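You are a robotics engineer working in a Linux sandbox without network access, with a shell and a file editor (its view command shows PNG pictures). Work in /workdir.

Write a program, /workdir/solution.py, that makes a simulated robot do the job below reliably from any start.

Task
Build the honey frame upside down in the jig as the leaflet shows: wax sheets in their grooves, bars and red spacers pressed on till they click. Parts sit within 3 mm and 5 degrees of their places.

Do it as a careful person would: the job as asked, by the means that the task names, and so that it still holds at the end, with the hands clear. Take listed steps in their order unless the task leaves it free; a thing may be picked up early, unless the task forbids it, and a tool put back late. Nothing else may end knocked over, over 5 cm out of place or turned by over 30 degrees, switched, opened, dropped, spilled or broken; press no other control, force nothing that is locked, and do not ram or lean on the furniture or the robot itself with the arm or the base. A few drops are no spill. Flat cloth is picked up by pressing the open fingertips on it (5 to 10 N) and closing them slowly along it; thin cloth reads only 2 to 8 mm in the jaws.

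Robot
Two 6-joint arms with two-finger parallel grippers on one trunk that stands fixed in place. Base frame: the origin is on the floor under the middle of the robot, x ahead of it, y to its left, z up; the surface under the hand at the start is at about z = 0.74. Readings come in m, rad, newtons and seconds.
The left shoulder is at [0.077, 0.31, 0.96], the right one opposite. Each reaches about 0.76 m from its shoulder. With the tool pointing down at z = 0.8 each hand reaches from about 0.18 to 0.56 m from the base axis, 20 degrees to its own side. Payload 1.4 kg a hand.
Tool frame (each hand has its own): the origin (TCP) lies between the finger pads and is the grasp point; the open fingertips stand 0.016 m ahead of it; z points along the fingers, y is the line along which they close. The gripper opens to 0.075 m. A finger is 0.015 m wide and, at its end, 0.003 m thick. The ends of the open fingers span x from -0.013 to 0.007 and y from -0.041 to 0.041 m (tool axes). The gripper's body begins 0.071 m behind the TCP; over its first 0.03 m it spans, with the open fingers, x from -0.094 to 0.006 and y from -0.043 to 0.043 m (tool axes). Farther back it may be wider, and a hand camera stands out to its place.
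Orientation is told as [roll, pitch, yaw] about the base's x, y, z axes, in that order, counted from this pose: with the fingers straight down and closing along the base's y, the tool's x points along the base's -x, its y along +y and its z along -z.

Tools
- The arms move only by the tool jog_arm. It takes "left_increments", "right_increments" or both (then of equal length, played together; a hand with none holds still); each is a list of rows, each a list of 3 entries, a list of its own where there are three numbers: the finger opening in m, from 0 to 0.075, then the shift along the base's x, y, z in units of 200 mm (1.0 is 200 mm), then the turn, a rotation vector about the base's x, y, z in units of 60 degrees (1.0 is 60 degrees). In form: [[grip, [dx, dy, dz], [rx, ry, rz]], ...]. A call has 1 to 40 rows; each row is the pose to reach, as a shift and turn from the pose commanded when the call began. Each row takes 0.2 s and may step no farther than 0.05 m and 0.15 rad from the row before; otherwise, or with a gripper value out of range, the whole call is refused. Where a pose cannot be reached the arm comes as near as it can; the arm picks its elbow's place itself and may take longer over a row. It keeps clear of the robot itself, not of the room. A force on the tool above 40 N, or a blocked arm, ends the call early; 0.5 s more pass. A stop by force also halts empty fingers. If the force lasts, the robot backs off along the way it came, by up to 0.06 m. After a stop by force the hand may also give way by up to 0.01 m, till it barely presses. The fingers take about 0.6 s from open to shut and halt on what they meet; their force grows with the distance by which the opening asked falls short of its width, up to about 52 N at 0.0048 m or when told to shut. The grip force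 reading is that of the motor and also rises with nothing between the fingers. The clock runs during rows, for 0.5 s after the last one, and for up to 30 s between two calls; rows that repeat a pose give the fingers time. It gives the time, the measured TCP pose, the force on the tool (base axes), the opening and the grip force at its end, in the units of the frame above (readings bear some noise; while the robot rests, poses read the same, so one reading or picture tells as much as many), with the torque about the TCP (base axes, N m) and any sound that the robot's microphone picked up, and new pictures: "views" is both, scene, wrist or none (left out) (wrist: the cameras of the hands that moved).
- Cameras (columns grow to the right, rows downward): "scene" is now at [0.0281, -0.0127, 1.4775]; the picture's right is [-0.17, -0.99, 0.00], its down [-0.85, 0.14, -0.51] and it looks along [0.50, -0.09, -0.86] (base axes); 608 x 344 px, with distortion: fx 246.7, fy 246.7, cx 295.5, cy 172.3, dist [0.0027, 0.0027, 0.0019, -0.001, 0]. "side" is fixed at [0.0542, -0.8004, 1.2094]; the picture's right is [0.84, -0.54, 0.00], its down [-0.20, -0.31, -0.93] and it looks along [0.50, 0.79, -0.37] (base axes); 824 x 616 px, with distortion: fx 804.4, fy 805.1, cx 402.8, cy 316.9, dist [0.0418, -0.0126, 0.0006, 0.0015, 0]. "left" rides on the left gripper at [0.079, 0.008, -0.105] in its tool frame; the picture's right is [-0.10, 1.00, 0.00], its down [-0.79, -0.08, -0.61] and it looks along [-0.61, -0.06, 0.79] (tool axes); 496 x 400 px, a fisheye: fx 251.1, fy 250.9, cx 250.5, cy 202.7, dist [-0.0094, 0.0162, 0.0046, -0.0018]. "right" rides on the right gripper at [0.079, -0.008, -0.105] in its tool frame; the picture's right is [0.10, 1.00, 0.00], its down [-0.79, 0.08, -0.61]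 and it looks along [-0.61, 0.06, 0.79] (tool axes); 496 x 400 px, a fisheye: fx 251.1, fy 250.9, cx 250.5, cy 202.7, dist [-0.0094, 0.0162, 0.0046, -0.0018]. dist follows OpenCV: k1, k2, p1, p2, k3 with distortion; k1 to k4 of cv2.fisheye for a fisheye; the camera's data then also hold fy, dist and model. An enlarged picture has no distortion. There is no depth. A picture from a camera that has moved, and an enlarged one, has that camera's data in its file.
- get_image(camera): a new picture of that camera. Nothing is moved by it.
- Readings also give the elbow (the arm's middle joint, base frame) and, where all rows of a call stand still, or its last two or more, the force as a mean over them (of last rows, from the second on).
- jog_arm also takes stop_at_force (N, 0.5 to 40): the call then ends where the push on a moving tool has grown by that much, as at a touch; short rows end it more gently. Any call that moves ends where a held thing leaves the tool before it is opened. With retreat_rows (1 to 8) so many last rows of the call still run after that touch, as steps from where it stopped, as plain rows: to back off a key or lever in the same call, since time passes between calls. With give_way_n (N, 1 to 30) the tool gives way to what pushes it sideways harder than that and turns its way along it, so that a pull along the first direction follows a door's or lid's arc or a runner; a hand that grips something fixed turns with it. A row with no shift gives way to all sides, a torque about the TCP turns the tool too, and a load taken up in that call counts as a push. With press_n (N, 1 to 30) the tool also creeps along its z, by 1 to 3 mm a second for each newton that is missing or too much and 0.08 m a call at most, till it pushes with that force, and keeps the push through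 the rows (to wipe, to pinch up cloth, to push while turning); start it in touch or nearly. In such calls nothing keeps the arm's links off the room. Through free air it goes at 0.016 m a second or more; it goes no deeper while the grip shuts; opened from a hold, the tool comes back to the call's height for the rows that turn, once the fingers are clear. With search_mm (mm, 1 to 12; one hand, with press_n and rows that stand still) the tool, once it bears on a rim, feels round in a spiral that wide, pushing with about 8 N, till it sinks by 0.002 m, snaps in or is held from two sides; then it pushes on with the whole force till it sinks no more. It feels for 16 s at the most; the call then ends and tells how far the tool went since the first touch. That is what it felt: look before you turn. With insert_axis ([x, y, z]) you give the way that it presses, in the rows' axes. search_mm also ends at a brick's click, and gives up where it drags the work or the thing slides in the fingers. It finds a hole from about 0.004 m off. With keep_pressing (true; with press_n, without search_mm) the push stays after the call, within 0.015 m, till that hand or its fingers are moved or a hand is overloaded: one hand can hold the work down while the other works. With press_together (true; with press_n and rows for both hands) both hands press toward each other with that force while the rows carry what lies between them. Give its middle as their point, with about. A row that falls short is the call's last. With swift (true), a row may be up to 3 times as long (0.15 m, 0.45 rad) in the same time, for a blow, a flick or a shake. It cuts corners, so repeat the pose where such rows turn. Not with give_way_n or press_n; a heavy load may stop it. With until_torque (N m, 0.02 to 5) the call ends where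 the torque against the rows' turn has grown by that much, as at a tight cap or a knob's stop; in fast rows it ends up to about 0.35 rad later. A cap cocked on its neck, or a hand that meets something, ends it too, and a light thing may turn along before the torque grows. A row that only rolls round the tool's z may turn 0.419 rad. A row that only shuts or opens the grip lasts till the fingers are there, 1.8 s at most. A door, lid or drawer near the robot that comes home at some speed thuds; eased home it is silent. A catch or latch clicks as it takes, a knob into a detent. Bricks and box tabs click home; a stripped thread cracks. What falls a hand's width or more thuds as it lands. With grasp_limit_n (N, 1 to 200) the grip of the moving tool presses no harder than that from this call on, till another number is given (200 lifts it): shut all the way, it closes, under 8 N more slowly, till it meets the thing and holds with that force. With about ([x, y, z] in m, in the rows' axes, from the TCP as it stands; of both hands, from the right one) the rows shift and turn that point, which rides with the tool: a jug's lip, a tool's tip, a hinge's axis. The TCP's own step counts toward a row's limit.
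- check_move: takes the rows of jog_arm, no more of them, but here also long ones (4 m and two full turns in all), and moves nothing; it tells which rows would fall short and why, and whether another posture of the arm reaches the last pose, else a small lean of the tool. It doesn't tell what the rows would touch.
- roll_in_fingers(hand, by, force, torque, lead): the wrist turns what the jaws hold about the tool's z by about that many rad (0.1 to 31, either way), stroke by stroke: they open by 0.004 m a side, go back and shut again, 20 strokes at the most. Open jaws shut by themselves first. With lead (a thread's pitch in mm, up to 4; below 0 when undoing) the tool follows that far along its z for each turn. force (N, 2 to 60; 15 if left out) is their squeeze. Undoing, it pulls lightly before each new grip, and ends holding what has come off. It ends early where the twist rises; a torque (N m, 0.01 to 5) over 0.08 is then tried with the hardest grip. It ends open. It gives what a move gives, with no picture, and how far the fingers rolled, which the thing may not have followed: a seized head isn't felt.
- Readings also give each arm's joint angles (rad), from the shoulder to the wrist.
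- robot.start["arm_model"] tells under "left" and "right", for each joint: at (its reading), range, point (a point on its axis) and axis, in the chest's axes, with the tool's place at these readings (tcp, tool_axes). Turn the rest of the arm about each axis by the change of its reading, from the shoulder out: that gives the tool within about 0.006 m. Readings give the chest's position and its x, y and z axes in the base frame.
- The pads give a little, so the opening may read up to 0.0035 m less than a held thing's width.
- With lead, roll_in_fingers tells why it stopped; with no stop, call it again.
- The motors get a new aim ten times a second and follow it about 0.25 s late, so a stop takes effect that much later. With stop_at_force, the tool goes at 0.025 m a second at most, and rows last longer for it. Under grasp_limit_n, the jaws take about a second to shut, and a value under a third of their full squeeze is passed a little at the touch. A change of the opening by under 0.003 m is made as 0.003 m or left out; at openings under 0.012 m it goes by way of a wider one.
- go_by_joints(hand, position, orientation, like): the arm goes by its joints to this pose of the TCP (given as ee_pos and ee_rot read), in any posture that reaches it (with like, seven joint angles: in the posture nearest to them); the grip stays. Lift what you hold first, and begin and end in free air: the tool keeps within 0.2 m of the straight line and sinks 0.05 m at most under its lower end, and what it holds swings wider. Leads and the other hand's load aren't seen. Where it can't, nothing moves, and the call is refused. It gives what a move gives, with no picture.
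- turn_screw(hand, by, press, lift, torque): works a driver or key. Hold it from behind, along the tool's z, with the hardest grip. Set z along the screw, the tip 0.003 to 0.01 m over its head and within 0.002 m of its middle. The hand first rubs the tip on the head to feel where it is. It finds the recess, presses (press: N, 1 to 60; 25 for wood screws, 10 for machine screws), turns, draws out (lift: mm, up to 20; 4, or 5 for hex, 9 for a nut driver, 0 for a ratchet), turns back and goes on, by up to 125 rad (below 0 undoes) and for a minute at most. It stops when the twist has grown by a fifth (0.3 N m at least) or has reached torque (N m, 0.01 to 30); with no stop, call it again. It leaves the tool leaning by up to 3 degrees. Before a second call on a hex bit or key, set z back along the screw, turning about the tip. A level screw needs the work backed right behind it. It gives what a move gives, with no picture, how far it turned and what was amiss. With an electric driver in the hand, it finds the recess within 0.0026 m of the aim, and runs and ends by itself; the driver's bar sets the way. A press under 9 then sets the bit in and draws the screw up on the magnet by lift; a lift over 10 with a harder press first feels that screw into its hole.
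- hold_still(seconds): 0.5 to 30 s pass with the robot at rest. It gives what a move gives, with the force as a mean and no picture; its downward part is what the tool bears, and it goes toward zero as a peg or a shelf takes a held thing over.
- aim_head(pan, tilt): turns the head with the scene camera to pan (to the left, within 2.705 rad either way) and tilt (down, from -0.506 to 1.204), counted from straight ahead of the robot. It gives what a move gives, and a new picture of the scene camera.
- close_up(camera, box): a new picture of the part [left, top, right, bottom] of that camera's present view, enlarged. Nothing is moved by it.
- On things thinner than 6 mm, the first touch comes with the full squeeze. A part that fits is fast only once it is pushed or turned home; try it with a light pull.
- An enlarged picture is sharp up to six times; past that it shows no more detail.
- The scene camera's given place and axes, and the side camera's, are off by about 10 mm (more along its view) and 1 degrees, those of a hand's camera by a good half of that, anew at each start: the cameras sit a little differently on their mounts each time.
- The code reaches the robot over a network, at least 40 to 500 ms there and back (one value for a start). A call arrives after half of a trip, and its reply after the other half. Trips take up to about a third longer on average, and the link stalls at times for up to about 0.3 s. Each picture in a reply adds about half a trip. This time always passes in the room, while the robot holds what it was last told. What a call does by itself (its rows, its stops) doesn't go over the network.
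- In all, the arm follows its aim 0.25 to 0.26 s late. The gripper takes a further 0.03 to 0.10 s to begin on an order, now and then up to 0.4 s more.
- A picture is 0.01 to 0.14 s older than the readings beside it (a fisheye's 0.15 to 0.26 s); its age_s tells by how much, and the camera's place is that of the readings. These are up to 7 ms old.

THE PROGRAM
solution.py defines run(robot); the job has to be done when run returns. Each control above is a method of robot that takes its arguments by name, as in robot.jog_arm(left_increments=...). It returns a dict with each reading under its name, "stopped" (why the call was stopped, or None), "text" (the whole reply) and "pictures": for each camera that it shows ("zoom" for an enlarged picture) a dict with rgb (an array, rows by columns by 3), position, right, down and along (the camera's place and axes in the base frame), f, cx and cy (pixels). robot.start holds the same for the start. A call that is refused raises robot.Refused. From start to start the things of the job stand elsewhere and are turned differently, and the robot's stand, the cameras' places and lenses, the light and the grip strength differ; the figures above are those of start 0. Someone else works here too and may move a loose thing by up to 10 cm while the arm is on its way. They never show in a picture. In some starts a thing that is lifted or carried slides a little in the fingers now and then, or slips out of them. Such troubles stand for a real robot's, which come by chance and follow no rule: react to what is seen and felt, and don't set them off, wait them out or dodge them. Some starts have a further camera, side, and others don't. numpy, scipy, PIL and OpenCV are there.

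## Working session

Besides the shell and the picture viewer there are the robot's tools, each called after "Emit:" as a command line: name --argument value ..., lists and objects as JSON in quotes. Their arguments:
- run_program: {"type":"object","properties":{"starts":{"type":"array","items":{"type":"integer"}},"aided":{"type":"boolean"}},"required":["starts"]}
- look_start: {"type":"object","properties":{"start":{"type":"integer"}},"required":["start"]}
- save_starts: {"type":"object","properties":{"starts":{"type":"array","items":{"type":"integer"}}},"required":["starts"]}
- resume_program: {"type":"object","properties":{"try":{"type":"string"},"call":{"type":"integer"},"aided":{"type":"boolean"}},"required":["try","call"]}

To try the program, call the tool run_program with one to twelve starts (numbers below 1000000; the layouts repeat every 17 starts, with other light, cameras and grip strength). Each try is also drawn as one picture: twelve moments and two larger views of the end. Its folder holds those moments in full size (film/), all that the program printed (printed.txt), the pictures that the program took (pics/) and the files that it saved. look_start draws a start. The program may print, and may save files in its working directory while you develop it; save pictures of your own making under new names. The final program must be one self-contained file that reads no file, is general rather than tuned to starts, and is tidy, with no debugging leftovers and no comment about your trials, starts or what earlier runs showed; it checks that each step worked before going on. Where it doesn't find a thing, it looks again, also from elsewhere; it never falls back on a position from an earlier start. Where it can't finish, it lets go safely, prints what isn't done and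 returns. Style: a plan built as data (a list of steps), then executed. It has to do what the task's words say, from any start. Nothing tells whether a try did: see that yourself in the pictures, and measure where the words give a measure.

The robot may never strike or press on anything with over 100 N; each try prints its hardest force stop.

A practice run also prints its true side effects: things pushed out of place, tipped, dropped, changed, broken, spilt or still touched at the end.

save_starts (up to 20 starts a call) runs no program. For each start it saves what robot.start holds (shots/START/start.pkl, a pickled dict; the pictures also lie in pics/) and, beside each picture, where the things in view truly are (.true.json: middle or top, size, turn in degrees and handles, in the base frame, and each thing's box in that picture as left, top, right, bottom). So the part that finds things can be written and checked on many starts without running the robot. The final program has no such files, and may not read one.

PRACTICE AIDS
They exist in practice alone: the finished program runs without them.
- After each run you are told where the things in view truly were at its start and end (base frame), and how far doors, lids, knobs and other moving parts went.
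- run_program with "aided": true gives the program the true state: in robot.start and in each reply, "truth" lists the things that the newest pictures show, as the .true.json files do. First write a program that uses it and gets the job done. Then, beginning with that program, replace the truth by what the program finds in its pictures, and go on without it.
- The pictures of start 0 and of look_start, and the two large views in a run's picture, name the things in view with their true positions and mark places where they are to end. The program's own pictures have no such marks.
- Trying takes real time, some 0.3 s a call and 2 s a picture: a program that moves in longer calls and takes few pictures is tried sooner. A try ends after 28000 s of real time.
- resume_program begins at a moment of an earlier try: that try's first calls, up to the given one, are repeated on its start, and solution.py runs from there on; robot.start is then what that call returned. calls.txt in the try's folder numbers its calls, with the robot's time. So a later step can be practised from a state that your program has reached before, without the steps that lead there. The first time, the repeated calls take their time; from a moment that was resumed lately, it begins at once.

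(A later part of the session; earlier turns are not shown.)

```bash
cd /workdir; cat src/j_work.py; cat src/k_plan.py
```

```text
# ---------------------------------------------------------------- handling parts

SWERVE = 4.2 * MM    # how far a part may stray sideways as it goes in


class Hands(Cell):
    """Takes parts up, sets them down and presses them home."""

    def expect(self, part, cameras, basis):
        """Looks at a part, which counts as lost if it is not there, and tells how well it was found."""
        rating = self.watch(part, cameras, basis)
        if not rating:
            part.lost = not (self.holder(part) or part.seated)
            part.mirages += [part.T] * part.lost
            raise Trouble(f"the {part.name} is not seen where it should be")
        return rating

    def expect_held(self, arm, cameras, wide=1.0, settling=np.zeros(3)):
        if not arm.holding():
            raise Trouble(f"the {arm.held.name} has left the fingers")
        sliding = turned(arm.T, doubt((2, 0.8, 2), (1, 2, 1)) * wide)
        self.expect(arm.held, cameras, np.c_[sliding, np.r_[0, 0, 0, settling]])

    def look_again(self, part, arm):
        """Seeks a loose part anew, since it may have been shifted or lie otherwise than it seemed to."""
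        if part.long:
            lengthwise = [part.T @ place(0, y, 0) for y in (0, *both_ways(20, 40, 60, 80, 100))]
            self.find(part, self.head, self.table_view(), lengthwise)
        else:
            self.find(part, arm, arm.enlarged((90, 40, 410, 330)), [part.T] * (not part.tumbled()))

    def way_out(self, arm, part, T):
        """The best straight shift that takes the open hand from pose T clear of the part."""
        itself, room, best = Room([part]), self.room(arm, without=[part]), (-np.inf, None)
        for way in (Z, unit(Z - T[:3, 2]), -T[:3, 2], unit(Z - 0.4 * T[:3, 2]), unit(Z + 0.3 * T[:3, 2])):
            far = 0.025
            while far < 0.15 and itself.clearance(hand_balls(shifted(T, way * far), 0.0)) < 0.014:
                far += 0.005
            path = np.array([shifted(T, way * d) for d in np.linspace(0.005, far, 6)])
            free = np.array([min(arm.clearance(room, arm.joints(U), arm.opening, enough=0.015, grace=8 * MM),
                                 itself.clearance(hand_balls(U, arm.opening), floor=-np.inf) + 5 * MM) for U in path])
            merit = free.min() + free.mean() - 0.1 * far + 0.3 * min(arm.slack(path).min() - 0.05, 0)
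            best = max(best, (merit, way * far), key=lambda option: option[0])
        return best[1]

    def approach(self, part, hold):
        """Takes the hand to just before a hold by sight; gives the tool's pose in that hold."""
        arm = hold.arm
        part.tried.append((arm, part.T @ hold.tool))
        self.make_way(arm)
        arm.opening = gape(hold.width)
        back = self.way_out(arm, part, part.T @ hold.tool)
        planned = shifted(part.T @ hold.tool, back)
        self.go_near(arm, planned)
        for mm in (3, 1, 1, 1):
            rating = self.expect(part, [arm, self.head], self.doubt_about(part, mm))
            unsure = mm > 1 if part.tumbled() else rating < 0.45 and part.kind not in (SIDE, WAX)
            if unsure and not (part.seated or self.holder(part)):
                self.look_again(part, arm)
            hover = shifted(part.T @ hold.tool, back)
            if np.linalg.norm(gap(planned, hover) / doubt(25, 20)) > 1:
                raise Trouble(f"the {part.name} has been moved")
            miss = arm.miss(hover, 0.6)
            if miss > 0.012:
                arm.slide(hover, 0.04, tremor=0.5, linger=3)
            elif miss > 3 * MM:
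                arm.steady(hover, 3 * MM, 2)
            if miss < 8 * MM:
                break
        return part.T @ hold.tool

    def grasp(self, part, hold):
        arm, T = hold.arm, self.approach(part, hold)
        grounded = part.kind is not RED and hand_balls(T, hold.width)[:, 2].min() < TABLE_Z + 4 * MM
        near = shifted(T, Z * 4 * MM * grounded)
        arm.slide(near, 0.03)
        arm.steady(near, 1.5 * MM, 4, 0.2 if grounded else 0.6)
        if arm.miss(near) > 4 * MM:
            raise Trouble(f"the hand does not get to the {part.name}")
        if grounded:    # the fingertips rest on the table as they shut, to get as much of a low bar as they can
            for arm.opening in (hold.width + 0.014, hold.width + 0.008):
                arm.slide(T, force=-4.5 * Z, tremor=1.0, linger=7)
        arm.set_opening(0.0, grasp_limit_n=40)
        if not max(hold.width - 0.004, 0.6 * MM) < arm.width < hold.width + 0.006:
            raise Trouble(f"the {part.name} is not between the fingers")
        arm.held, arm.clasp = part, arm.width
        arm.grip = arm.first_grip = inverse(arm.T) @ part.T

    def let_go(self, arm):
        """Opens the hand and draws it away from what is nearest."""
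        part = arm.held or min(self.parts, key=lambda near: Room([near]).distances(arm.T[None, :3, 3]).min())
        arm.held = None
        arm.set_opening(min(max(arm.width + 0.014, arm.opening), WIDE_OPEN))
        arm.withdraw(self.way_out(arm, part, arm.T))

    def bring(self, arm, T, speed=0.008, point=(0, 0, 0), **options):
        """Slides the held part to pose T."""
        arm.slide(T @ inverse(arm.grip), speed, point=apply(T, point), **options)

    def lift(self, arm, entry):
        """Lifts the held part free, upon which it lies flat against the pads; sets it back if it hangs by an edge."""
        part = arm.held
        part.source = Berth(part.T, entry)
        arm.withdraw(Z * (entry + 0.012))
        normal = arm.grip[:3, np.abs(arm.grip[1, :3]).argmax()]
        settling = np.cross(normal * np.sign(normal[1]), Y)
        arm.grip = arm.first_grip = screw(np.r_[0, 0, 0, 0.75 * settling], Z * PAD) @ arm.grip
        arm.arrange()
        self.expect_held(arm, [arm, self.head], 1.5, 0.3 * arm.T[:3, :3] @ settling)
        if arm.purchase() < 2.5 * MM and len(part.tried) < 3:
            self.sink(arm, part.source.T, entry)
            self.let_go(arm)
            raise Trouble(f"the {part.name} has slid in the fingers")

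    def end_pose(self, arm, berth):
        end = letting_go(arm, self.room(arm, alone=True), arm.held, inverse(arm.grip), arm.width, berth)[1]
        if end is None:
            raise Trouble(f"the {arm.held.name} cannot be brought there as it is held")
        return end

    def hand_over(self, giver, meeting, seat):
        """Passes the held part to the other hand, which takes it as the seat needs."""
        meeting.taker = meeting.taker - (0, 0, 0, 6 * MM)    # the part never lies in the fingers quite as planned
        part, T = giver.held, self.end_pose(giver, meeting) @ inverse(giver.grip)
        self.go_near(giver, T)
        giver.slide(T, 0.04)
        self.expect_held(giver, [giver, self.head])
        hold = hold_to_carry(self, [self.other(giver)], part, Berth(part.T, 0.0, aloft=True), seat)
        if hold is None:
            raise Trouble(f"the other hand cannot take the {part.name} over")
        self.grasp(part, hold)
        self.let_go(giver)
        self.expect_held(hold.arm, [*self.arms, self.head])

    def line_up(self, arm, target, cameras, tolerance):
        """Brings the held part to the target pose by sight; tells whether it got there."""
        for wide in (1.0, 0.5, 0.3, 0.3, 0.3):
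            self.expect_held(arm, cameras, wide)
            T = target @ inverse(arm.grip)
            miss = arm.miss(T)
            if miss < tolerance:
                break
            if arm.miss(T, 1) > 0.022:
                arm.slide(shifted(T, Z * 0.01), 0.03, tremor=0.5, linger=3)
            else:
                arm.steady(T, tolerance)
            if max(miss, arm.miss(T)) < 2 * tolerance and wide < 1:
                break
        return arm.miss(T) < tolerance + 1.5 * MM

    def notch(self, arm, hover, end, wall):
        """Sets a side bar's leaning foot on its notch, slides it to the wall and rights it; tells if it caught."""
        for T, force, tremor in ((shifted(hover, -Z * 7 * MM), -1.1 * Z, 0.7),
                                 (shifted(hover, (4 * wall - 8 * Z) * MM), 0.5 * wall - 1.2 * Z, 0.5),
                                 (shifted(end, Z * 9 * MM), 0.3 * wall - 0.6 * Z, 0.7)):
            self.bring(arm, T, tremor=tremor, force=force, linger=4)
            if (arm.held.T - end)[:3, 3] @ wall > 4 * MM or abs((arm.held.T - end)[:3, 3] @ end[:3, 0]) > SWERVE:
                return False
        return True

    def sink(self, arm, end, entry):
        """Feels the held part down towards the pose end, pushing a little where it sticks; gives the height left.

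        It goes no farther once the part swerves, since that would drag along what is under it.
        """
        height = lowest = arm.held.T[2, 3] - end[2, 3]
        newtons = 0.0
        while height > MM and newtons < 3:
            step = min(0.002 if newtons else 0.02 if 0.022 < height < entry - 0.026 else 0.005, height)
            lower = shifted(end, Z * (height - step))
            self.bring(arm, lower, 0.008 + step / 3, tremor=0.7, force=-newtons * Z, linger=4)
            *swerve, height = (arm.held.T - end)[:3, 3]
            if np.hypot(*swerve) > SWERVE:
                break
            newtons = 0.0 if lowest - height > max(0.3 * step, MM) else newtons + (1.2 if height > 2.5 * MM else 3)
            lowest = min(lowest, height)
        return height

    def put(self, arm, berth):
        """Brings the held part into a berth and keeps hold of it; gives the cameras that look on."""
        part, end = arm.held, self.end_pose(arm, berth)
        entry = berth.entry - (end - berth.T)[2, 3]
        hover = shifted(end, Z * (entry + 0.005))
        notched, tight = part.kind is SIDE and berth.final, berth.final or part.kind in (SIDE, WAX)
        wall = self.bench.T[:3, 1] * (1 if apply(inverse(self.bench.T), end[:3, 3])[1] < -0.05 else -1)
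        if notched:
            hover = screw(np.r_[-wall * 4 * MM, np.cross(Z, wall) * 5 * DEG], hover[:3, 3] + wall * 4.5 * MM) @ hover
        self.go_near(arm, shifted(hover, Z * 0.012) @ inverse(arm.grip))
        stroke = [arm.joints(between(hover, end, share) @ inverse(arm.grip)) for share in (0, 0.5, 1)]
        points = apply(shifted(end, Z * entry), part.feet)
        if part.long:    # the other hand looks at the half on its own side
            points = np.vstack([points[(points - points.mean(0))[:, 1] * arm.side < 0], points.mean(0)])
        cameras, other = [arm, self.head], self.other(arm)
        for attempt, aside in enumerate(np.outer((0, 0, 0, 1.5, -1.5), end[:3, 0] * MM)):
            above, below = shifted(hover, aside), shifted(end, aside)
            if tight and attempt % 2 == 0 and self.bring_eye(other, points, 0.13, arm.T[:3, 1], attempt > 0, stroke):
                cameras = [other, arm, self.head]
            if self.line_up(arm, above, cameras, (part.kind.play if tight else 4) * MM):
                caught = not notched or self.notch(arm, above, below, wall)
                drops_in = not tight or part.kind is TOP and attempt > 0
                if caught and self.sink(arm, below, entry) < (12 if drops_in else 4) * MM:
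                    return cameras
                arm.withdraw(Z * max(above[2, 3] - part.T[2, 3] + 0.004, 0.004))
        raise Trouble(f"the {part.name} does not go in")

    def touch(self, part, hold, newtons):
        """Sets the shut fingertips on a part; gives the tool's pose."""
        arm, T = hold.arm, self.approach(part, hold)
        arm.slide(shifted(T, Z * 5 * MM), 0.03)
        arm.steady(shifted(T, Z * 5 * MM), 1.5 * MM)
        arm.slide(T, tremor=0.7, force=-newtons * Z, linger=4)
        return T

    def drag(self, part):
        """Draws a part that is hard to take into the open with the shut fingertips; tells whether a hand got at it."""
        hold, shift = hold_to_drag(self, part)
        if hold is None:
            return False
        arm, T = hold.arm, self.touch(part, hold, 3)
        start = arm.T
        arm.slide(shifted(T, shift), 0.015, tremor=0.6, force=unit(shift) - 3 * Z, linger=4)
        part.T = shifted(part.T, (arm.T - start)[:3, 3] * (0.8, 0.8, 0))    # it slips a little under the fingertips
        arm.withdraw(self.way_out(arm, part, arm.T))
        if not self.watch(part, [arm, self.head], self.doubt_about(part, 6)):
            self.look_again(part, arm)
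        return True

    def press(self, arm, part):
        """Pushes down on the part, harder and harder, till it clicks."""
        self.make_way(arm)
        T, point, before = arm.T, apply(arm.T, Z * PAD), self.clicks()
        most = min(arm.might(arm.q, point), part.kind.newtons + 8)
        pushes = [(newtons, 0.4) for newtons in (7, *np.arange(13, most - 1.5, 4), most)] + [(most, 1.0)]
        with contextlib.suppress(Blocked):
            for newtons, tremor in pushes:
                if self.clicks() <= before:
                    arm.slide(T, 0.008, tremor, -Z * newtons, point, linger=3)
        part.snapped |= self.clicks() > before
        eased = shifted(T, -Z * 4 * MM)    # a hand that rose again would undo it
        arm.slide(eased, 0.008, point=point, linger=4, anyhow=True)
        part.fast |= self.clicks() > before
        part.snapped |= part.fast

    def press_again(self, part, seat):
        """Goes for a part at its seat anew, in one way after another, till there is one more click."""
        before, kind = self.clicks(), part.kind
        for point, poke in [(point, True) for point in kind.pokes] + [(point, False) for point in kind.presses]:
            hold = self.clicks() <= before and hold_to_press(self, part, vec(*point) * MM, poke)
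            if hold and poke:
                self.touch(part, hold, 2)
                self.press(hold.arm, part)
                hold.arm.withdraw(self.way_out(hold.arm, part, hold.arm.T))
            elif hold:
                self.grasp(part, hold)
                self.expect_held(hold.arm, [hold.arm, self.head], 0.5)
                self.sink(hold.arm, part.nearest_twin(seat.T), seat.entry)
                self.press(hold.arm, part)
                self.let_go(hold.arm)

    def clicks(self):
        return sum(arm.clicks for arm in self.arms)


# ---------------------------------------------------------------- the job

@dataclass(frozen=True)
class Step:
    title: str
    kind: Kind
    seat: tuple    # of the middle of the part's underside, in mm from that of the jig


PLAN = [
    Step("lay the top bar in the jig, groove up", TOP, (0, 0, 20)),
    Step("press on the right side bar", SIDE, (0, -173.5, 20)),
    Step("press on the middle side bar", SIDE, (0, 0, 20)),
    Step("press on the left side bar", SIDE, (0, 173.5, 20)),
    Step("slide the left wax sheet into its grooves", WAX, (0, 86.9, 32)),
    Step("slide the right wax sheet into its grooves", WAX, (0, -86.9, 32)),
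    Step("press on the bottom bar", BOTTOM, (0, 0, 150)),
    Step("press on the left spacer", RED, (0, 190.3, 20.4)),
    Step("press on the right spacer", RED, (0, -190.3, 20.4)),
]
SETBACKS = 24    # how often things may go wrong before the robot gives up


class Builder(Hands):
    """Carries out the steps of a plan, checks each, and takes stock when something goes wrong."""

    def __init__(self, robot):
        super().__init__(robot)
        self.done, self.silent = {}, []    # the part of each step done; the steps that ended without their click

    def seat(self, step):
        return Berth(self.bench.T @ place(*step.seat), step.kind.entry * MM, final=True)

    def clicks_due(self, *more):
        return sum(bool(step.kind.presses) for step in [*self.done, *more])

    def has_clicked(self, step, part):
        """A click that the steps done do not account for is that of the part at this step's seat."""
        if step.kind.presses and self.clicks() >= self.clicks_due(step) and part.off(self.seat(step).T)[0] < 0.015:
            part.snapped = part.fast = True
        return part.snapped

    def choose(self, kind, seat):
        """The part to use: one in the hand or at the seat already, else the handiest; a lost one is looked for."""
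        part = min((part for part in self.parts if part.kind is kind and not part.seated),
                   key=lambda part: (not self.holder(part), part.off(seat.T)[0] > 0.03, part.lost,
                                     np.linalg.norm(part.middle() - seat.T[:3, 3] + X * 0.2)))
        if part.lost:
            self.seek(part, seat)
        return part

    def seek(self, part, seat):
        """Looks all over for a lost part, at first only for a clear sight of it."""
        likely = ([part.T] + [shifted(seat.T, Z * rise) for rise in np.arange(0, seat.entry, 0.02)]
                  + [self.bench.T @ T for kind, T in RACKED if kind is part.kind])
        for least in (0.55, 0.35):
            if any(self.find(part, camera, view, likely, least) for camera, view in self.outlooks(part.middle())):
                return
            part.mirages.clear()
        raise Trouble(f"a {part.name} is nowhere to be seen")

    def deliver(self, part, seat):
        """Takes the part to its seat, if need be by way of the table or the other hand; gives the watching cameras."""
        for _ in range(4):
            source = None if self.holder(part) else where_it_lies(self, part)
            berth, hold = next_leg(self, part, source, seat)
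            awkward = hold is None or part.kind is RED and hold.cost > AWKWARD and not part.tried
            if source and awkward and self.drag(part):
                continue
            if hold is None:
                break
            if source:
                self.grasp(part, hold)
                self.lift(hold.arm, source.entry)
            if berth.aloft:
                self.hand_over(hold.arm, berth, seat)
                berth = seat
            cameras = self.put(self.holder(part), berth)
            if berth is seat:
                return cameras
            self.let_go(hold.arm)
            part.T = part.nearest_twin(berth.T)
            self.expect(part, cameras, self.doubt_about(part, 3))
        raise Trouble(f"the {part.name} cannot be brought to its place")

    def press_home(self, arm, seat):
        """Presses the held part; if it gives no click and is seen to be astray, it is lifted again."""
        self.press(arm, arm.held)
        if not arm.held.snapped:
            self.expect_held(arm, [arm, self.head])
            if not arm.held.near(seat.T, 9):
                arm.withdraw(Z * seat.entry)
                raise Trouble(f"the {arm.held.name} has not gone into its place")

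    def carry_out(self, step):
        """Puts a part in its place and presses it home; its click tells that it sits, else it is checked by sight."""
        seat, cameras = self.seat(step), [self.head]
        part, pressed = self.choose(step.kind, seat), bool(step.kind.presses)
        if not self.has_clicked(step, part) and (pressed or self.holder(part) or not part.near(seat.T, 3)):
            cameras = self.deliver(part, seat)
            if pressed:
                self.press_home(self.holder(part), seat)
        if self.holder(part):
            self.let_go(self.holder(part))
        part.T = part.nearest_twin(seat.T)
        if not self.has_clicked(step, part):
            self.expect(part, cameras, doubt(1.5, 1))
            if not part.near(seat.T, 6 if pressed else 3):
                raise Trouble(f"the {part.name} does not sit in its place")
            self.press_again(part, seat)
        if pressed and not self.has_clicked(step, part) and self.silent.count(step) < 2:
            self.silent.append(step)
            raise Trouble(f"the {part.name} has not clicked")
        if step.kind is not WAX:
            part.T = part.nearest_twin(seat.T)
        part.seated, self.done[step] = True, part
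        print("done:", step.title)
        self.mend(part.middle())

    def mend(self, spot, thorough=False):
        """Presses anew while a click is missing: the parts in doubt, else the others, beginning near the spot."""
        steps = sorted((step for step in self.done if step.kind.presses),
                       key=lambda step: np.linalg.norm(self.done[step].middle() - spot))
        doubtful = [step for step in steps if not self.done[step].fast]
        for step in doubtful * 2 + steps * (thorough or not doubtful):
            if self.clicks() < self.clicks_due():
                self.press_again(self.done[step], self.seat(step))
                self.done[step].T = self.done[step].nearest_twin(self.seat(step).T)

    def clear_hands(self):
        """Notes what has left the fingers, and gets the empty hands out of the way."""
        for arm in self.arms:
            arm.set_opening(arm.opening)
            if arm.held and not arm.holding():
                part, arm.held = arm.held, None
                part.lost = not part.seated
                part.T = shifted(part.T, -Z * part.height() * part.lost)
            if arm.held and (arm.held.seated or arm.held.snapped):
                self.let_go(arm)
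            if not arm.held and arm.clearance(self.room(arm, alone=True), arm.q) < 0.008 and not self.parked(arm):
                self.let_go(arm)
        for arm in self.arms * 2:
            self.park(arm)

    def fallen(self):
        """Whether the joined side bars are gone from their places, as the head and then the free hands see it."""
        bars = {part: part.T for part in self.done.values() if part.kind is SIDE and part.snapped}
        for camera in [self.head] + [arm for arm in self.arms if bars and not arm.held]:
            if camera is self.head or self.bring_eye(camera, [bar.middle() for bar in bars], 0.2):
                for bar, T in bars.items():
                    standing, bar.T = self.watch(bar, [camera], doubt(1, 0.5)) > 0.25 and bar.near(T, 4), T
                    if standing:
                        return False
        return bool(bars)

    def inspect(self):
        """Takes back the steps whose parts are seen to have left their places; what is joined cannot have."""
        for step, part in list(self.done.items()):
            if part.snapped and self.clicks() >= self.clicks_due() or part.kind is TOP and self.clicks():
                continue
            T = part.T
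            if not self.watch(part, [self.head], doubt(1.5, 1)):
                self.find(part, self.head, self.table_view(), [T])
            if part.near(self.seat(step).T, 7):
                part.T = T
            else:
                part.seated = part.snapped = part.fast = False
                del self.done[step]
                print("undone:", step.title)

    def stand_down(self):
        """Leaves what is still held where it is safe, and takes the hands away."""
        for arm in self.arms:
            with contextlib.suppress(Trouble):
                berth = arm.held and arm.holding() and refuge(self, arm.held)[0]
                if berth:
                    self.put(arm, berth)
            with contextlib.suppress(Trouble):
                if arm.held:
                    self.sink(arm, shifted(arm.held.T, -Z * arm.held.height()), 0)
                    self.let_go(arm)
        with contextlib.suppress(Trouble):
            self.clear_hands()

    def execute(self, plan):
        for _ in range(SETBACKS):
            try:
                if self.table is None:
                    self.survey()
                self.clear_hands()
                if self.fallen():
                    print("the frame has fallen out of the jig")
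                    self.done.clear()
                    break
                if not any(arm.held for arm in self.arms):
                    self.inspect()
                if len(self.done) == len(plan):
                    self.mend(self.bench.T[:3, 3], thorough=True)
                    break
                for step in plan:
                    if step not in self.done:
                        self.carry_out(step)
            except (Trouble, self.robot.Refused) as trouble:
                print("setback:", trouble)
        self.stand_down()
        for step in plan:
            if step not in self.done:
                print("NOT DONE:", step.title)
        if self.clicks() < self.clicks_due():
            print(f"NOT DONE: {self.clicks_due() - self.clicks()} of the pressed parts did not click home")


def run(robot):
    Builder(robot).execute(PLAN)
```

```bash
cd /workdir; cat src/a_head.py; cat src/f_arm.py
```

```text
"""Builds a divided honey frame upside down in its jig."""
import contextlib
import itertools
from dataclasses import dataclass

import cv2
import numpy as np
from scipy.sparse.csgraph import dijkstra
from scipy.spatial import ConvexHull
from scipy.spatial.distance import cdist
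from scipy.spatial.transform import Rotation

MM = 1e-3
DEG = np.pi / 180
X, Y, Z = np.eye(3)
TABLE_Z = 0.74
DICE = np.random.default_rng(0)


# ---------------------------------------------------------------- poses

def vec(*values):
    return np.array(values, float)


def unit(v):
    return v / np.maximum(np.linalg.norm(v, axis=-1, keepdims=True), 1e-12)


def turn(rotvec):
    return cv2.Rodrigues(np.asarray(rotvec, float))[0]


def turn_of(R):
    return Rotation.from_matrix(R).as_rotvec()


def pose(p=(0, 0, 0), R=None):
    T = np.eye(4)
    T[:3, 3] = p
    if R is not None:
        T[:3, :3] = R
    return T


def inverse(T):
    return pose(-T[:3, :3].T @ T[:3, 3], T[:3, :3].T)


def apply(T, points):
    return np.asarray(points, float) @ T[:3, :3].T + T[:3, 3]


def shifted(T, shift):
    return pose(shift) @ T


def screw(twist, pivot):
    """The motion that turns by twist[3:] about pivot and shifts by twist[:3]."""
    R = turn(twist[3:])
    return pose(pivot - R @ pivot + twist[:3], R)


def gap(A, B):
    """The shift and turn that lead from pose A to pose B."""
    return np.r_[B[:3, 3] - A[:3, 3], turn_of(B[:3, :3] @ A[:3, :3].T)]


def between(A, B, part):
    return screw(gap(A, B) * part, A[:3, 3]) @ A


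# ---------------------------------------------------------------- cameras and arms

class Trouble(Exception):
    """Something did not go as planned."""


class Blocked(Trouble):
    """A move was ended early."""


def heard(reply, *sounds):
    """How often these sounds were heard in a call."""
    return sum(line.count(sound) for line in reply["text"].splitlines() if line.startswith("heard") for sound in sounds)


class Sighted:
    """A camera whose true pose follows from errors that are learnt from its pictures."""

    def __init__(self, robot, name, sizes):
        self.robot, self.name = robot, name
        self.errors, self.cover = np.zeros(len(sizes)), np.diag(sizes ** 2)
        self.whole = View(robot.start["pictures"][name])
        self.lens = np.eye(4)

    def mount(self, errors):
        raise NotImplementedError

    def carried(self):
        return []

    def eye(self):
        return self.mount(self.errors) @ self.lens

    def close_up(self, spot, span):
        """An enlarged picture of all within span of spot, or None if spot is out of view."""
        self.whole.T = self.eye()
        (uv,), (inside,) = self.whole.project(spot)
        if not inside:
            return None
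        half = np.clip(span / np.linalg.norm(spot - self.whole.T[:3, 3]) * self.whole.f[0], 30, 170)
        uv = np.clip(uv, half, self.whole.size - half)
        return self.enlarged(np.r_[uv - half, uv + half])

    def enlarged(self, frame):
        reply = self.robot.close_up(camera=self.name, box=[round(float(v), 1) for v in frame])
        return View(reply["pictures"]["zoom"], self.eye())

    def slopes(self):
        T = self.mount(self.errors)
        return np.array([gap(T, self.mount(self.errors + e)) for e in np.eye(len(self.errors)) * 1e-5]).T * 1e5

    def freedom(self, views, mm=0.3):
        """How the camera may be off, if it has strayed by some mm since it was last fitted."""
        B, cover = self.slopes(), self.cover.copy()
        cover[-6:, -6:] += np.diag(doubt(mm, 0.14 * mm) ** 2)
        freedom = Freedom(views + self.carried(), self.mount(self.errors)[:3, 3], np.linalg.cholesky(B @ cover @ B.T))
        freedom.cover = cover
        return freedom

    def learn(self, freedom):
        """Takes over the pose that a fit has found."""
        B, before = self.slopes(), freedom.basis @ freedom.basis.T
        gain = freedom.cover @ B.T @ np.linalg.inv(before)
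        found = freedom.motion @ self.mount(self.errors)
        for _ in range(3):
            self.errors = self.errors + gain @ gap(self.mount(self.errors), found)
        self.cover = freedom.cover - 0.97 * gain @ (before - freedom.spread) @ gain.T


class Head(Sighted):
    def __init__(self, robot):
        super().__init__(robot, "scene", doubt(11, 1.1))

    def aim(self, pan, tilt):
        reply = self.robot.aim_head(pan=pan, tilt=tilt)
        self.whole = View(reply["pictures"]["scene"])
        return reply

    def mount(self, errors):
        return self.whole.told @ screw(errors, np.zeros(3))


ARM_ERRORS = np.r_[vec(1, 1, 1, 3.2, 2.2, 3.5) * DEG,         # of the joints' zeros
                   doubt((16, 12, 2), (0.2, 0.2, 1.2)),       # of the shoulder's place beside the jig
                   doubt(1, 0.4),                             # of the gripper on the wrist
                   doubt(1.5, 0.25)]                          # of the present posture alone
FRICTION = vec(3.5, 14, 6, 4, 6.5, 6) * 1e-3
TREMOR = vec(11, 26, 17, 16, 16, 16) * 1e-3
WIDE_OPEN = 0.075
PAD = 0.01    # how far ahead of the tool's origin a part is gripped


class Arm(Sighted):
    """One arm. Joint angles are meant as the motors read them, poses as they truly are."""

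    def __init__(self, robot, name, side):
        super().__init__(robot, name, ARM_ERRORS)
        self.side = side
        self.fingers = {k: Body("finger", FINGERS[k]) for k in BOTH}
        self.palm = Body("palm", PALM)
        self.links = [Body("link", pieces) for pieces in LINKS]
        self.held, self.clasp, self.clicks, self.leaning = None, 0.0, 0, False
        self.grip = self.first_grip = None    # the held part's pose in the tool's frame, now and as it was taken up
        self.q = self.aim = joints_for(side, self.told(robot.start))
        self.strain = np.zeros(6)             # how far the aim leads the joints in order to push
        self.sag = np.zeros(6)                # and how far to make up for their weight
        self.lens = inverse(self.told(robot.start)) @ self.whole.told
        self.read(robot.start)
        self.opening = min(self.width, WIDE_OPEN)

    def told(self, reply):
        turned = Rotation.from_euler("xyz", reply[self.name + "_ee_rot"]).as_matrix()
        return pose(reply[self.name + "_ee_pos"], turned @ DOWN)

    def read(self, reply):
        q = joints_for(self.side, self.told(reply))
        kept = np.r_[np.ones(18), np.full(6, np.exp(-np.linalg.norm(q - self.q) / 0.8))]
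        self.errors = self.errors * kept
        self.cover = self.cover * np.outer(kept, kept) + np.diag((1 - kept ** 2) * ARM_ERRORS ** 2)
        self.reply, self.q, self.width = reply, q, reply[self.name + "_gripper_width"]
        self.clicks += heard(reply, "snap", "click") - heard(reply, "pop")
        self.arrange()

    def tool(self, q, errors=None):
        errors = self.errors if errors is None else errors
        shoulder, wrist = self.ends(errors)
        return shoulder @ chain(self.side, q + errors[:6])[0] @ wrist

    def ends(self, errors):
        return screw(errors[6:12], vec(0.06, 0.3 * self.side, 0.96)), screw(errors[12:18] + errors[18:], np.zeros(3))

    def joints(self, T):
        shoulder, wrist = self.ends(self.errors)
        return joints_for(self.side, inverse(shoulder) @ T @ inverse(wrist)) - self.errors[:6]

    def slack(self, T):
        """How far the joints stay from their ends at tool poses, both as they read and as they truly are."""
        return np.minimum(slack(self.joints(T)), slack(joints_for(self.side, T)))

    def placed_links(self, q):
        return self.ends(self.errors)[0] @ link_poses(self.side, q + self.errors[:6])

    def mount(self, errors):
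        return self.tool(self.q, errors)

    def carried(self):
        return [*self.fingers.values(), self.palm] + [self.held] * (self.held is not None)

    def learn(self, freedom):
        super().learn(freedom)
        if self.held:
            self.grip = inverse(self.tool(self.q)) @ self.held.T
        self.arrange()

    def arrange(self):
        """Puts the models of the hand, the links and what is held where the arm now is."""
        self.T = self.palm.T = self.tool(self.q)
        for k, finger in self.fingers.items():
            finger.T = self.T @ pose(Y * k * self.width / 2)
        for link, T in zip(self.links, self.placed_links(self.q)):
            link.T = T
        if self.held:
            self.held.T = self.T @ self.grip

    def clearance(self, room, q, opening=None, laden=False, enough=0.04, grace=0.0):
        """How far the arm stays from the room and from its own shoulder; if laden, with what it holds."""
        T, links = self.tool(q), link_balls(self.placed_links(q))
        hand = hand_balls(T, max(self.width, self.opening) if opening is None else opening, grace)
        least = min(room.clearance(hand, enough), room.clearance(links[4:], enough), apart(hand, links[:5]))
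        if laden and self.held:
            load = self.held.balls(T @ self.grip)
            least = min(least, room.clearance(load, enough), apart(load, links))
        return least

    def bulk(self, q):
        return np.vstack([hand_balls(self.tool(q), self.width), link_balls(self.placed_links(q))])

    def holding(self):
        return self.opening == 0 and self.width > max(0.5 * MM, self.clasp - 6 * MM)

    def purchase(self):
        """How deep the fingertips reach into the outline of what they hold."""
        points, (low, high) = apply(inverse(self.grip), FINGER_POINTS * (1, 0, 1)), self.held.bounds
        return np.minimum(points - low, high - points)[:, np.abs(self.grip[1, :3]) < 0.7].min(1).max()

    def miss(self, T, height=0.3):
        """How far the hand, or the foot of what it holds, is from where it would be at pose T; height counts less."""
        points = apply(self.grip, self.held.feet) if self.held else np.zeros((1, 3))
        return np.linalg.norm((apply(self.T, points) - apply(T, points)) * (1, 1, height), axis=1).max()

    def send(self, aims, **options):
        """Plays joint aims, one a row."""
        aims = list(np.clip(aims, *LIMITS.T))
        while aims:
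            start, aim, rows, last = chain(self.side, self.aim)[0], self.aim, [], np.zeros(6)
            while aims and len(rows) < 40 and np.linalg.norm(last[3:]) < 2:
                step = gap(start, chain(self.side, aims[0])[0])
                if np.linalg.norm((step - last)[:3]) > 0.048 or np.linalg.norm((step - last)[3:]) > 0.145:
                    aims.insert(0, (aim + aims[0]) / 2)
                    continue
                rows.append([float(self.opening), (step[:3] / 0.2).tolist(), (step[3:] / (60 * DEG)).tolist()])
                aim, last = aims.pop(0), step
            reply = self.robot.jog_arm(**{self.name + "_increments": rows}, **options)
            self.aim = aim
            self.read(reply)
            if reply["stopped"] or "out of reach" in reply["text"]:
                self.aim_here()
                raise Blocked(f"the {self.name} arm was stopped: {reply['stopped'] or 'out of reach'}")
            leant, self.leaning = self.leaning, "leant on" in reply["text"]
            if self.leaning and not leant:
                raise Blocked(f"the {self.name} arm has met something")

    def aim_here(self):
        """Has the motors aim at where the arm is, so that their aim is known."""
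        self.aim, self.strain, self.sag = self.q, np.zeros(6), np.zeros(6)
        position, angles, like = (list(self.reply[self.name + key]) for key in ("_ee_pos", "_ee_rot", "_joint angles"))
        with contextlib.suppress(self.robot.Refused):
            self.read(self.robot.go_by_joints(hand=self.name, position=position, orientation=angles, like=like))

    def set_opening(self, opening, **options):
        self.opening = opening
        self.send([self.aim] * 3, **options)

    def travel(self, postures):
        """Goes through free air by way of the postures, and halts for a moment in each."""
        aims, start, self.strain, self.sag = [], self.aim, np.zeros(6), 0.6 * self.sag
        for end in postures:
            count = int(np.linalg.norm((end - start) * (1.6, 1.6, 1.3, 1, 1, 1)) / (0.07 if self.held else 0.1)) + 2
            lead = self.sag + FRICTION * np.tanh((end - start) / 0.03)
            shares = 0.5 - 0.5 * np.cos(np.pi * np.minimum(np.arange(1, count + 2) / count, 1))
            aims += [start + (end - start) * share + lead for share in shares]
            start = end
        self.send(aims)

    @staticmethod
    def swing(T):
        """How far the joints swing in a tremor at pose T; just above the table they make up for each other."""
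        return TREMOR * (1, 1, -1, -1, 1, 1) if min(T[2, 3] - TABLE_Z, camera_height(T)) < 0.026 else TREMOR

    def steady(self, T, tolerance=1.2 * MM, tries=3, height=0.3):
        """Comes to rest at a near pose; a fading tremor frees the joints from their friction."""
        q, self.strain = self.joints(T), np.zeros(6)
        for _ in range(tries):
            self.send([q + self.sag + self.swing(T) * (-1) ** k * max(1 - k / 14, 0) for k in range(15)])
            self.sag = np.clip(self.sag + 0.6 * (q - self.q), -TREMOR, TREMOR)
            if self.miss(T, height) < tolerance:
                break
        if self.miss(T, height) > tolerance + 2.5 * MM:
            self.aim_here()

    def withdraw(self, shift):
        """Moves straight off by at least that shift; where the arm falls short, it aims farther."""
        goal = aim = shifted(self.T, shift)
        for _ in range(3):
            self.slide(aim, 0.025, tremor=0.6, linger=3, anyhow=True)
            aim = shifted(aim, (goal - self.T)[:3, 3])
            if (goal - self.T)[:3, 3] @ unit(shift) < 5 * MM or self.slack(aim) < 0:
                break

    def might(self, q, point):
        """The hardest that the arm can push down at a point in posture q."""
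        return LEAD / softness(self.side, q + self.errors[:6], point)

    def slide(self, T, speed=0.02, tremor=0.0, force=(0, 0, 0), point=None, linger=2, anyhow=False):
        """Goes in a straight line and adds a force at point, which the soft joints make by aiming beyond it."""
        way = gap(self.T, T)
        count = int(max(np.linalg.norm(way[:3]), 0.15 * np.linalg.norm(way[3:])) / (0.2 * speed)) + 2
        poses = np.array([between(self.T, T, k / count) for k in range(count + 1)])
        path, slacks = self.joints(poses), self.slack(poses)
        if slacks.min() < min(slacks[0], 0) - 0.03 and not anyhow:
            raise Trouble(f"the {self.name} arm cannot go straight there")
        torques = jacobian(self.side, path[-1] + self.errors[:6], point)[:3].T @ force
        before, self.strain = self.strain, torques / STIFFNESS
        linger += int(np.abs(self.strain - before).max() / 0.03)
        drag = FRICTION * np.tanh(np.diff(path, axis=0) * count / 0.008) * (1 - 0.5 * min(tremor, 1))
        aims = np.pad(path[1:] + drag + self.sag, ((0, linger), (0, 0)), mode="edge")
        left = np.arange(len(aims))[::-1, None]
        aims += self.strain + (before - self.strain) * np.maximum(left - 2, 0) / max(len(aims) - 2, 1)
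        self.send(aims + tremor * self.swing(T) * (-1) ** left * np.minimum(left / 3, 1))
```

```bash
cd /workdir; grep -n "v05[2-9]\|v06[0-9]" -A3 runs/040_start151/log.txt | cut -c1-220 | head -110
```

```text
355: 845.3 v052 l:0.67/226 d1.7 r:0.73/111 d2.2 s:0.71/200 d0.6 | wax sheet 0.53 0.60/31 [0.2 -87.2 32. -0.3 0.2 -0.1] mv0.3 f15 t1.6
356- 845.3 PRINT done: slide the right wax sheet into its grooves
357- 845.3 ##### bottom bar SEAT [0. 0. 150. 0. 0. 0.] l0.78@[0,40,4] w10 t37 k12 t1.3
358- 845.3   off r start [0. 0. 20.] 16 35
--
364: 868.1 v053 l:0.94/55 d2.4 s:0.69/211 d1.5 s:0.64/199 d1.5 | bottom bar 0.86 0.89/126 [140.4 0. 10.1 -0.1 -1. -0.1] mv1.8 f4 t0.4
365- 871.0   slide l [0.4 1.2 -1. 0. -0. -0.1] miss1.3 w31.3 F[2.4 -0.8 1. ]
366: 871.0 v054 l:0.97/58 d0.9 s:0.68/217 d0.5 s:0.64/196 d0.5 | bottom bar 0.84 0.87/134 [140.1 -0.1 10.8 0.1 -1.2 0. ] mv0.7 f4 t0.4
367- 874.2   slide l [0. -0.1 2.9 -0.3 0.1 -0.1] miss0.9 w31.3 F[0.9 0.3 1.5]
368- 877.8   steady l [0.8 0.1 1.3 0.1 -0. 0. ] miss0.9 w31.3 F[-4.1 -0.1 0.4] sag [0. -1. 5. -4. -1. -0.] 4s
369- 879.6   jaws l 0 w9.3 F[2.5 -0.3 0.4] 37.1
--
372: 882.1 v055 l:0.82/15 d1.8 l:0.78/132 d1.8 s:0.70/219 d0.3 s:0.70/168 d0.3 | bottom bar 0.90 0.93/107 [142.7 -0.4 35.2 0. -14. -0.2] mv2.3 f4 t0.5
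373- 882.1 == lift done purchase 4.7 
374- 882.1   off l goal [0. 0. 10.] 17 27
375- 882.1   off l start [0. 0. 10.] 24 34
--
379: 898.1 v056 r:0.65/43 d0.0 r:0.68/49 d0.0 r:0.59/42 d0.0 l:0.76/28 d0.0 l:0.88/81 d0.0 s:0.68/69 d0.0 s:0.78/117 d0.0 | bottom bar NOT 0.03 0.20/130 [5.1 -0.4 188. -0.3 -0.9 -0.1] mv0.0 f20 t3.5
380- 898.1 PRINT setback: the bottom bar is not seen where it should be
381- 904.1   jaws l 0 w9.0 F[4.5 -0.8 1.9] 32.1
382- 905.4   jaws r 15 w15.4 F[-0.7 -2.6 0.1] 0.0
--
385: 913.1 v057 s:0.66/332 d0.4 | side bar 0.42 0.63/64 [0.2 -173.7 20.2 0. -0.4 0.1] mv0.3 f9 t0.5
386- 913.1 ##### bottom bar SEAT [0. 0. 150. 0. 0. 0.] l0.28@[0,40,5] w9 t35 k0 t0.0
387- 913.1   off l goal [0. 0. 20.] 17 37
388- 913.1   off l start [0. 0. 10.] 27 37
--
392: 924.2 v058 r:0.58/40 d0.0 r:0.57/43 d0.0 r:0.62/43 d0.0 l:0.65/22 d0.0 l:0.88/87 d0.0 s:0.52/72 d0.0 s:0.55/114 d0.0 | bottom bar NOT 0.05 0.19/124 [3.4 0.5 195.6 0.1 -0.4 -0. ] mv0.0 f20 t3.6
393- 924.2 PRINT setback: the bottom bar is not seen where it should be
394- 930.4   jaws l 0 w9.0 F[0.7 0.1 -0.3] 31.9
395- 931.6   jaws r 15 w15.4 F[0.2 -0.7 0.4] 0.0
--
398: 939.4 v059 s:0.65/332 d0.8 | side bar 0.41 0.62/62 [-0.9 -173.6 19.3 0.2 -0.7 0. ] mv1.2 f9 t0.5
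399- 939.4 ##### bottom bar SEAT [0. 0. 150. 0. 0. 0.] l0.28@[0,40,5] w9 t35 k1 t0.0
400- 939.4   off l goal [0. 0. 10.] 17 27
401- 941.4   travel l 1 [-0.28 0.63 -0.37 -0.37 -0.63 -1.24] [1. 6. -10. -8. 1. -0.] w9.0 F[4.5 -0.5 2.7]
--
403: 947.1 v060 r:0.45/24 d1.4 r:0.78/103 d1.4 r:0.59/80 d1.4 l:0.78/29 d0.9 l:0.88/82 d0.9 s:0.46/153 d1.7 s:0.64/264 d1.7 | bottom bar 0.05 0.24/131 [5.9 0.2 189.9 -0.5 -2.5 -0.4] mv2.9 f20 t4.1
404- 954.6   slide l [5.5 -2.7 10.3 -1.2 -2.1 -0.1] miss7.8 w9.0 F[-2.5 1.5 2.7]
405: 954.6 v061 r:0.49/22 d0.8 r:0.77/114 d0.8 r:0.61/78 d0.8 l:0.68/22 d0.7 l:0.86/81 d0.7 s:0.47/155 d0.3 s:0.62/263 d0.3 | bottom bar 0.05 0.23/125 [5.9 -2.5 190.1 0. -2.1 0.1] mv3.8 f20 t3.7 stray bottom bar 3
406- 961.6    >> heard: pop
407- 961.6   slide l [6.6 -2.5 11.5 -1.4 -2.2 0. ] miss8.9 w9.0 F[-3.8 1.1 1.8]
408: 961.6 v062 r:0.19/22 d0.7 r:0.75/104 d0.7 r:0.64/78 d0.7 l:0.66/17 d0.3 l:0.84/78 d0.3 s:0.48/155 d1.5 s:0.63/266 d1.5 | bottom bar 0.05 0.26/127 [6.6 -3.3 189.3 -0.2 -3.3 -0.1] mv1.9 f20 t3.5 stray bottom bar 3
409- 968.5   slide l [6.5 -3. 12.3 -1.4 -2.6 -0. ] miss8.9 w9.0 F[-4.5 0.1 1.7]
410: 968.5 v063 r:0.18/21 d0.4 r:0.76/100 d0.4 r:0.66/77 d0.4 l:0.85/14 d1.1 l:0.85/82 d1.1 s:0.45/157 d1.0 s:0.62/266 d1.0 | bottom bar 0.05 0.25/128 [6.6 -4.1 189.1 -0.7 -2.6 -0.3] mv1.3 f20 t4.0
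411- 975.9   slide l [7.1 -4.2 11.8 -1.8 -2.3 -0.2] miss9.4 w9.0 F[-3.1 -0.2 3.1]
412: 975.9 v064 r:0.18/22 d0.3 r:0.76/102 d0.3 r:0.67/77 d0.3 l:0.90/13 d0.8 l:0.89/73 d0.8 s:0.45/157 d0.6 s:0.61/262 d0.6 | bottom bar 0.12 0.24/123 [6.7 -4.9 188.9 -1.1 -2.1 -0.6] mv1.0 f20 t4.3
413- 983.6   slide l [6.9 -5.2 11. -1.9 -1.8 -0.1] miss9.9 w9.0 F[0.6 0.5 4.4]
414: 983.6 v065 r:0.12/18 d0.4 r:0.72/105 d0.4 r:0.64/77 d0.4 l:0.43/28 d0.8 l:0.83/66 d0.8 s:0.66/148 d0.4 s:0.64/257 d0.4 | bottom bar 0.26 0.39/153 [1.7 -5. 166.8 8.3 -0.5 -2.5] mv21.3 f20 t4.3 stray bottom bar 8
415- 991.4   slide l [-1.7 0.5 -1.7 0.3 0.4 -0.1] miss2.2 w9.0 F[6. 0. 0.3]
416: 991.4 v066 r:0.54/49 d0.7 r:0.77/147 d0.7 r:0.68/140 d0.7 l:0.60/56 d0.9 l:0.87/93 d0.9 s:0.61/202 d0.1 s:0.63/306 d0.1 | bottom bar 0.51 0.60/150 [2.3 -0.6 165.5 4.3 0.5 2.9] mv8.7 f15 t3.5 stray bottom bar 8
417-1004.2   steady l [0.6 0.5 0.4 0. -0.1 -0. ] miss0.9 w9.0 F[-2. -0.1 -0.3] sag [-1. -0. -2. -5. -3. 3.] 13s
418:1004.2 v067 r:0.58/64 d0.6 r:0.79/149 d0.6 r:0.70/166 d0.6 l:0.70/45 d1.1 s:0.60/212 d0.6 s:0.62/319 d0.6 | bottom bar 0.47 0.56/142 [1.5 1.6 165.7 -0.1 -0.2 -0.1] mv1.4 f25 t4.9
419-1014.2   steady l [0. 0. -1.9 0. 0.3 0.1] miss0.8 w9.0 F[-2.3 -0.5 -0.9] sag [-1. -3. -3. -3. -3. 1.] 10s
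420-1016.4     part [1.4 -1. 160. -0.3 -0.8 -0.3] [-0. -0. -0.] w9.0 F[-2.1 -0.7 -0.9]
421-1018.6     part [-0.3 -0.4 156.9 -0.1 -0.1 -0.1] [-0. -0. -0.] w9.0 F[2.6 0.3 0.8]
--
442:1053.1 v068 l:0.73/145 d0.3 s:0.71/398 d1.3 s:0.70/359 d1.3 | bottom bar 0.76 0.79/114 [0.2 -0.2 150.3 0.1 -1.6 -0.1] mv0.4 f4 t0.6
443-1058.0   steady l [-1.3 -0.9 -0.7 -0. 0.3 0. ] miss1.6 w31.9 F[-0.2 1.1 -0.4] sag [1. -2. -3. -1. -1. -2.] 5s
444-1060.4   slide l [0.1 -1.3 1.7 -0.3 0.1 -0.2] miss1.4 w31.9 F[0.7 0.7 1.4]
445-1064.0   steady l [1.3 0.1 -0.5 -0. -0.2 0. ] miss1.3 w31.9 F[-0.7 0.4 0.3] sag [-0. -2. -3. 2. -1. -1.] 4s
--
448:1066.0 v069 l:0.81/64 d1.4 s:0.68/371 d0.4 s:0.67/300 d0.4 | bottom bar 0.75 0.79/91 [0.4 0.1 149.9 0. -1.6 -0.2] mv0.5 f4 t0.5
449-1069.0   slide l [-0.1 0.9 -1.3 0.3 0.1 0. ] miss1.2 w9.3 F[-2. 1.1 5.7] push 7
450-1070.8   slide l [0. 2.3 -2. 0.6 0.1 -0. ] miss2.7 w9.3 F[0.2 -0.2 11.5] push 13
451-1072.6   slide l [-0.2 2.7 -2.4 0.7 0.2 0.1] miss3.2 w9.3 F[0. 0.2 14.8] push 17
```

View /workdir/runs/040_start151/v056.jpg

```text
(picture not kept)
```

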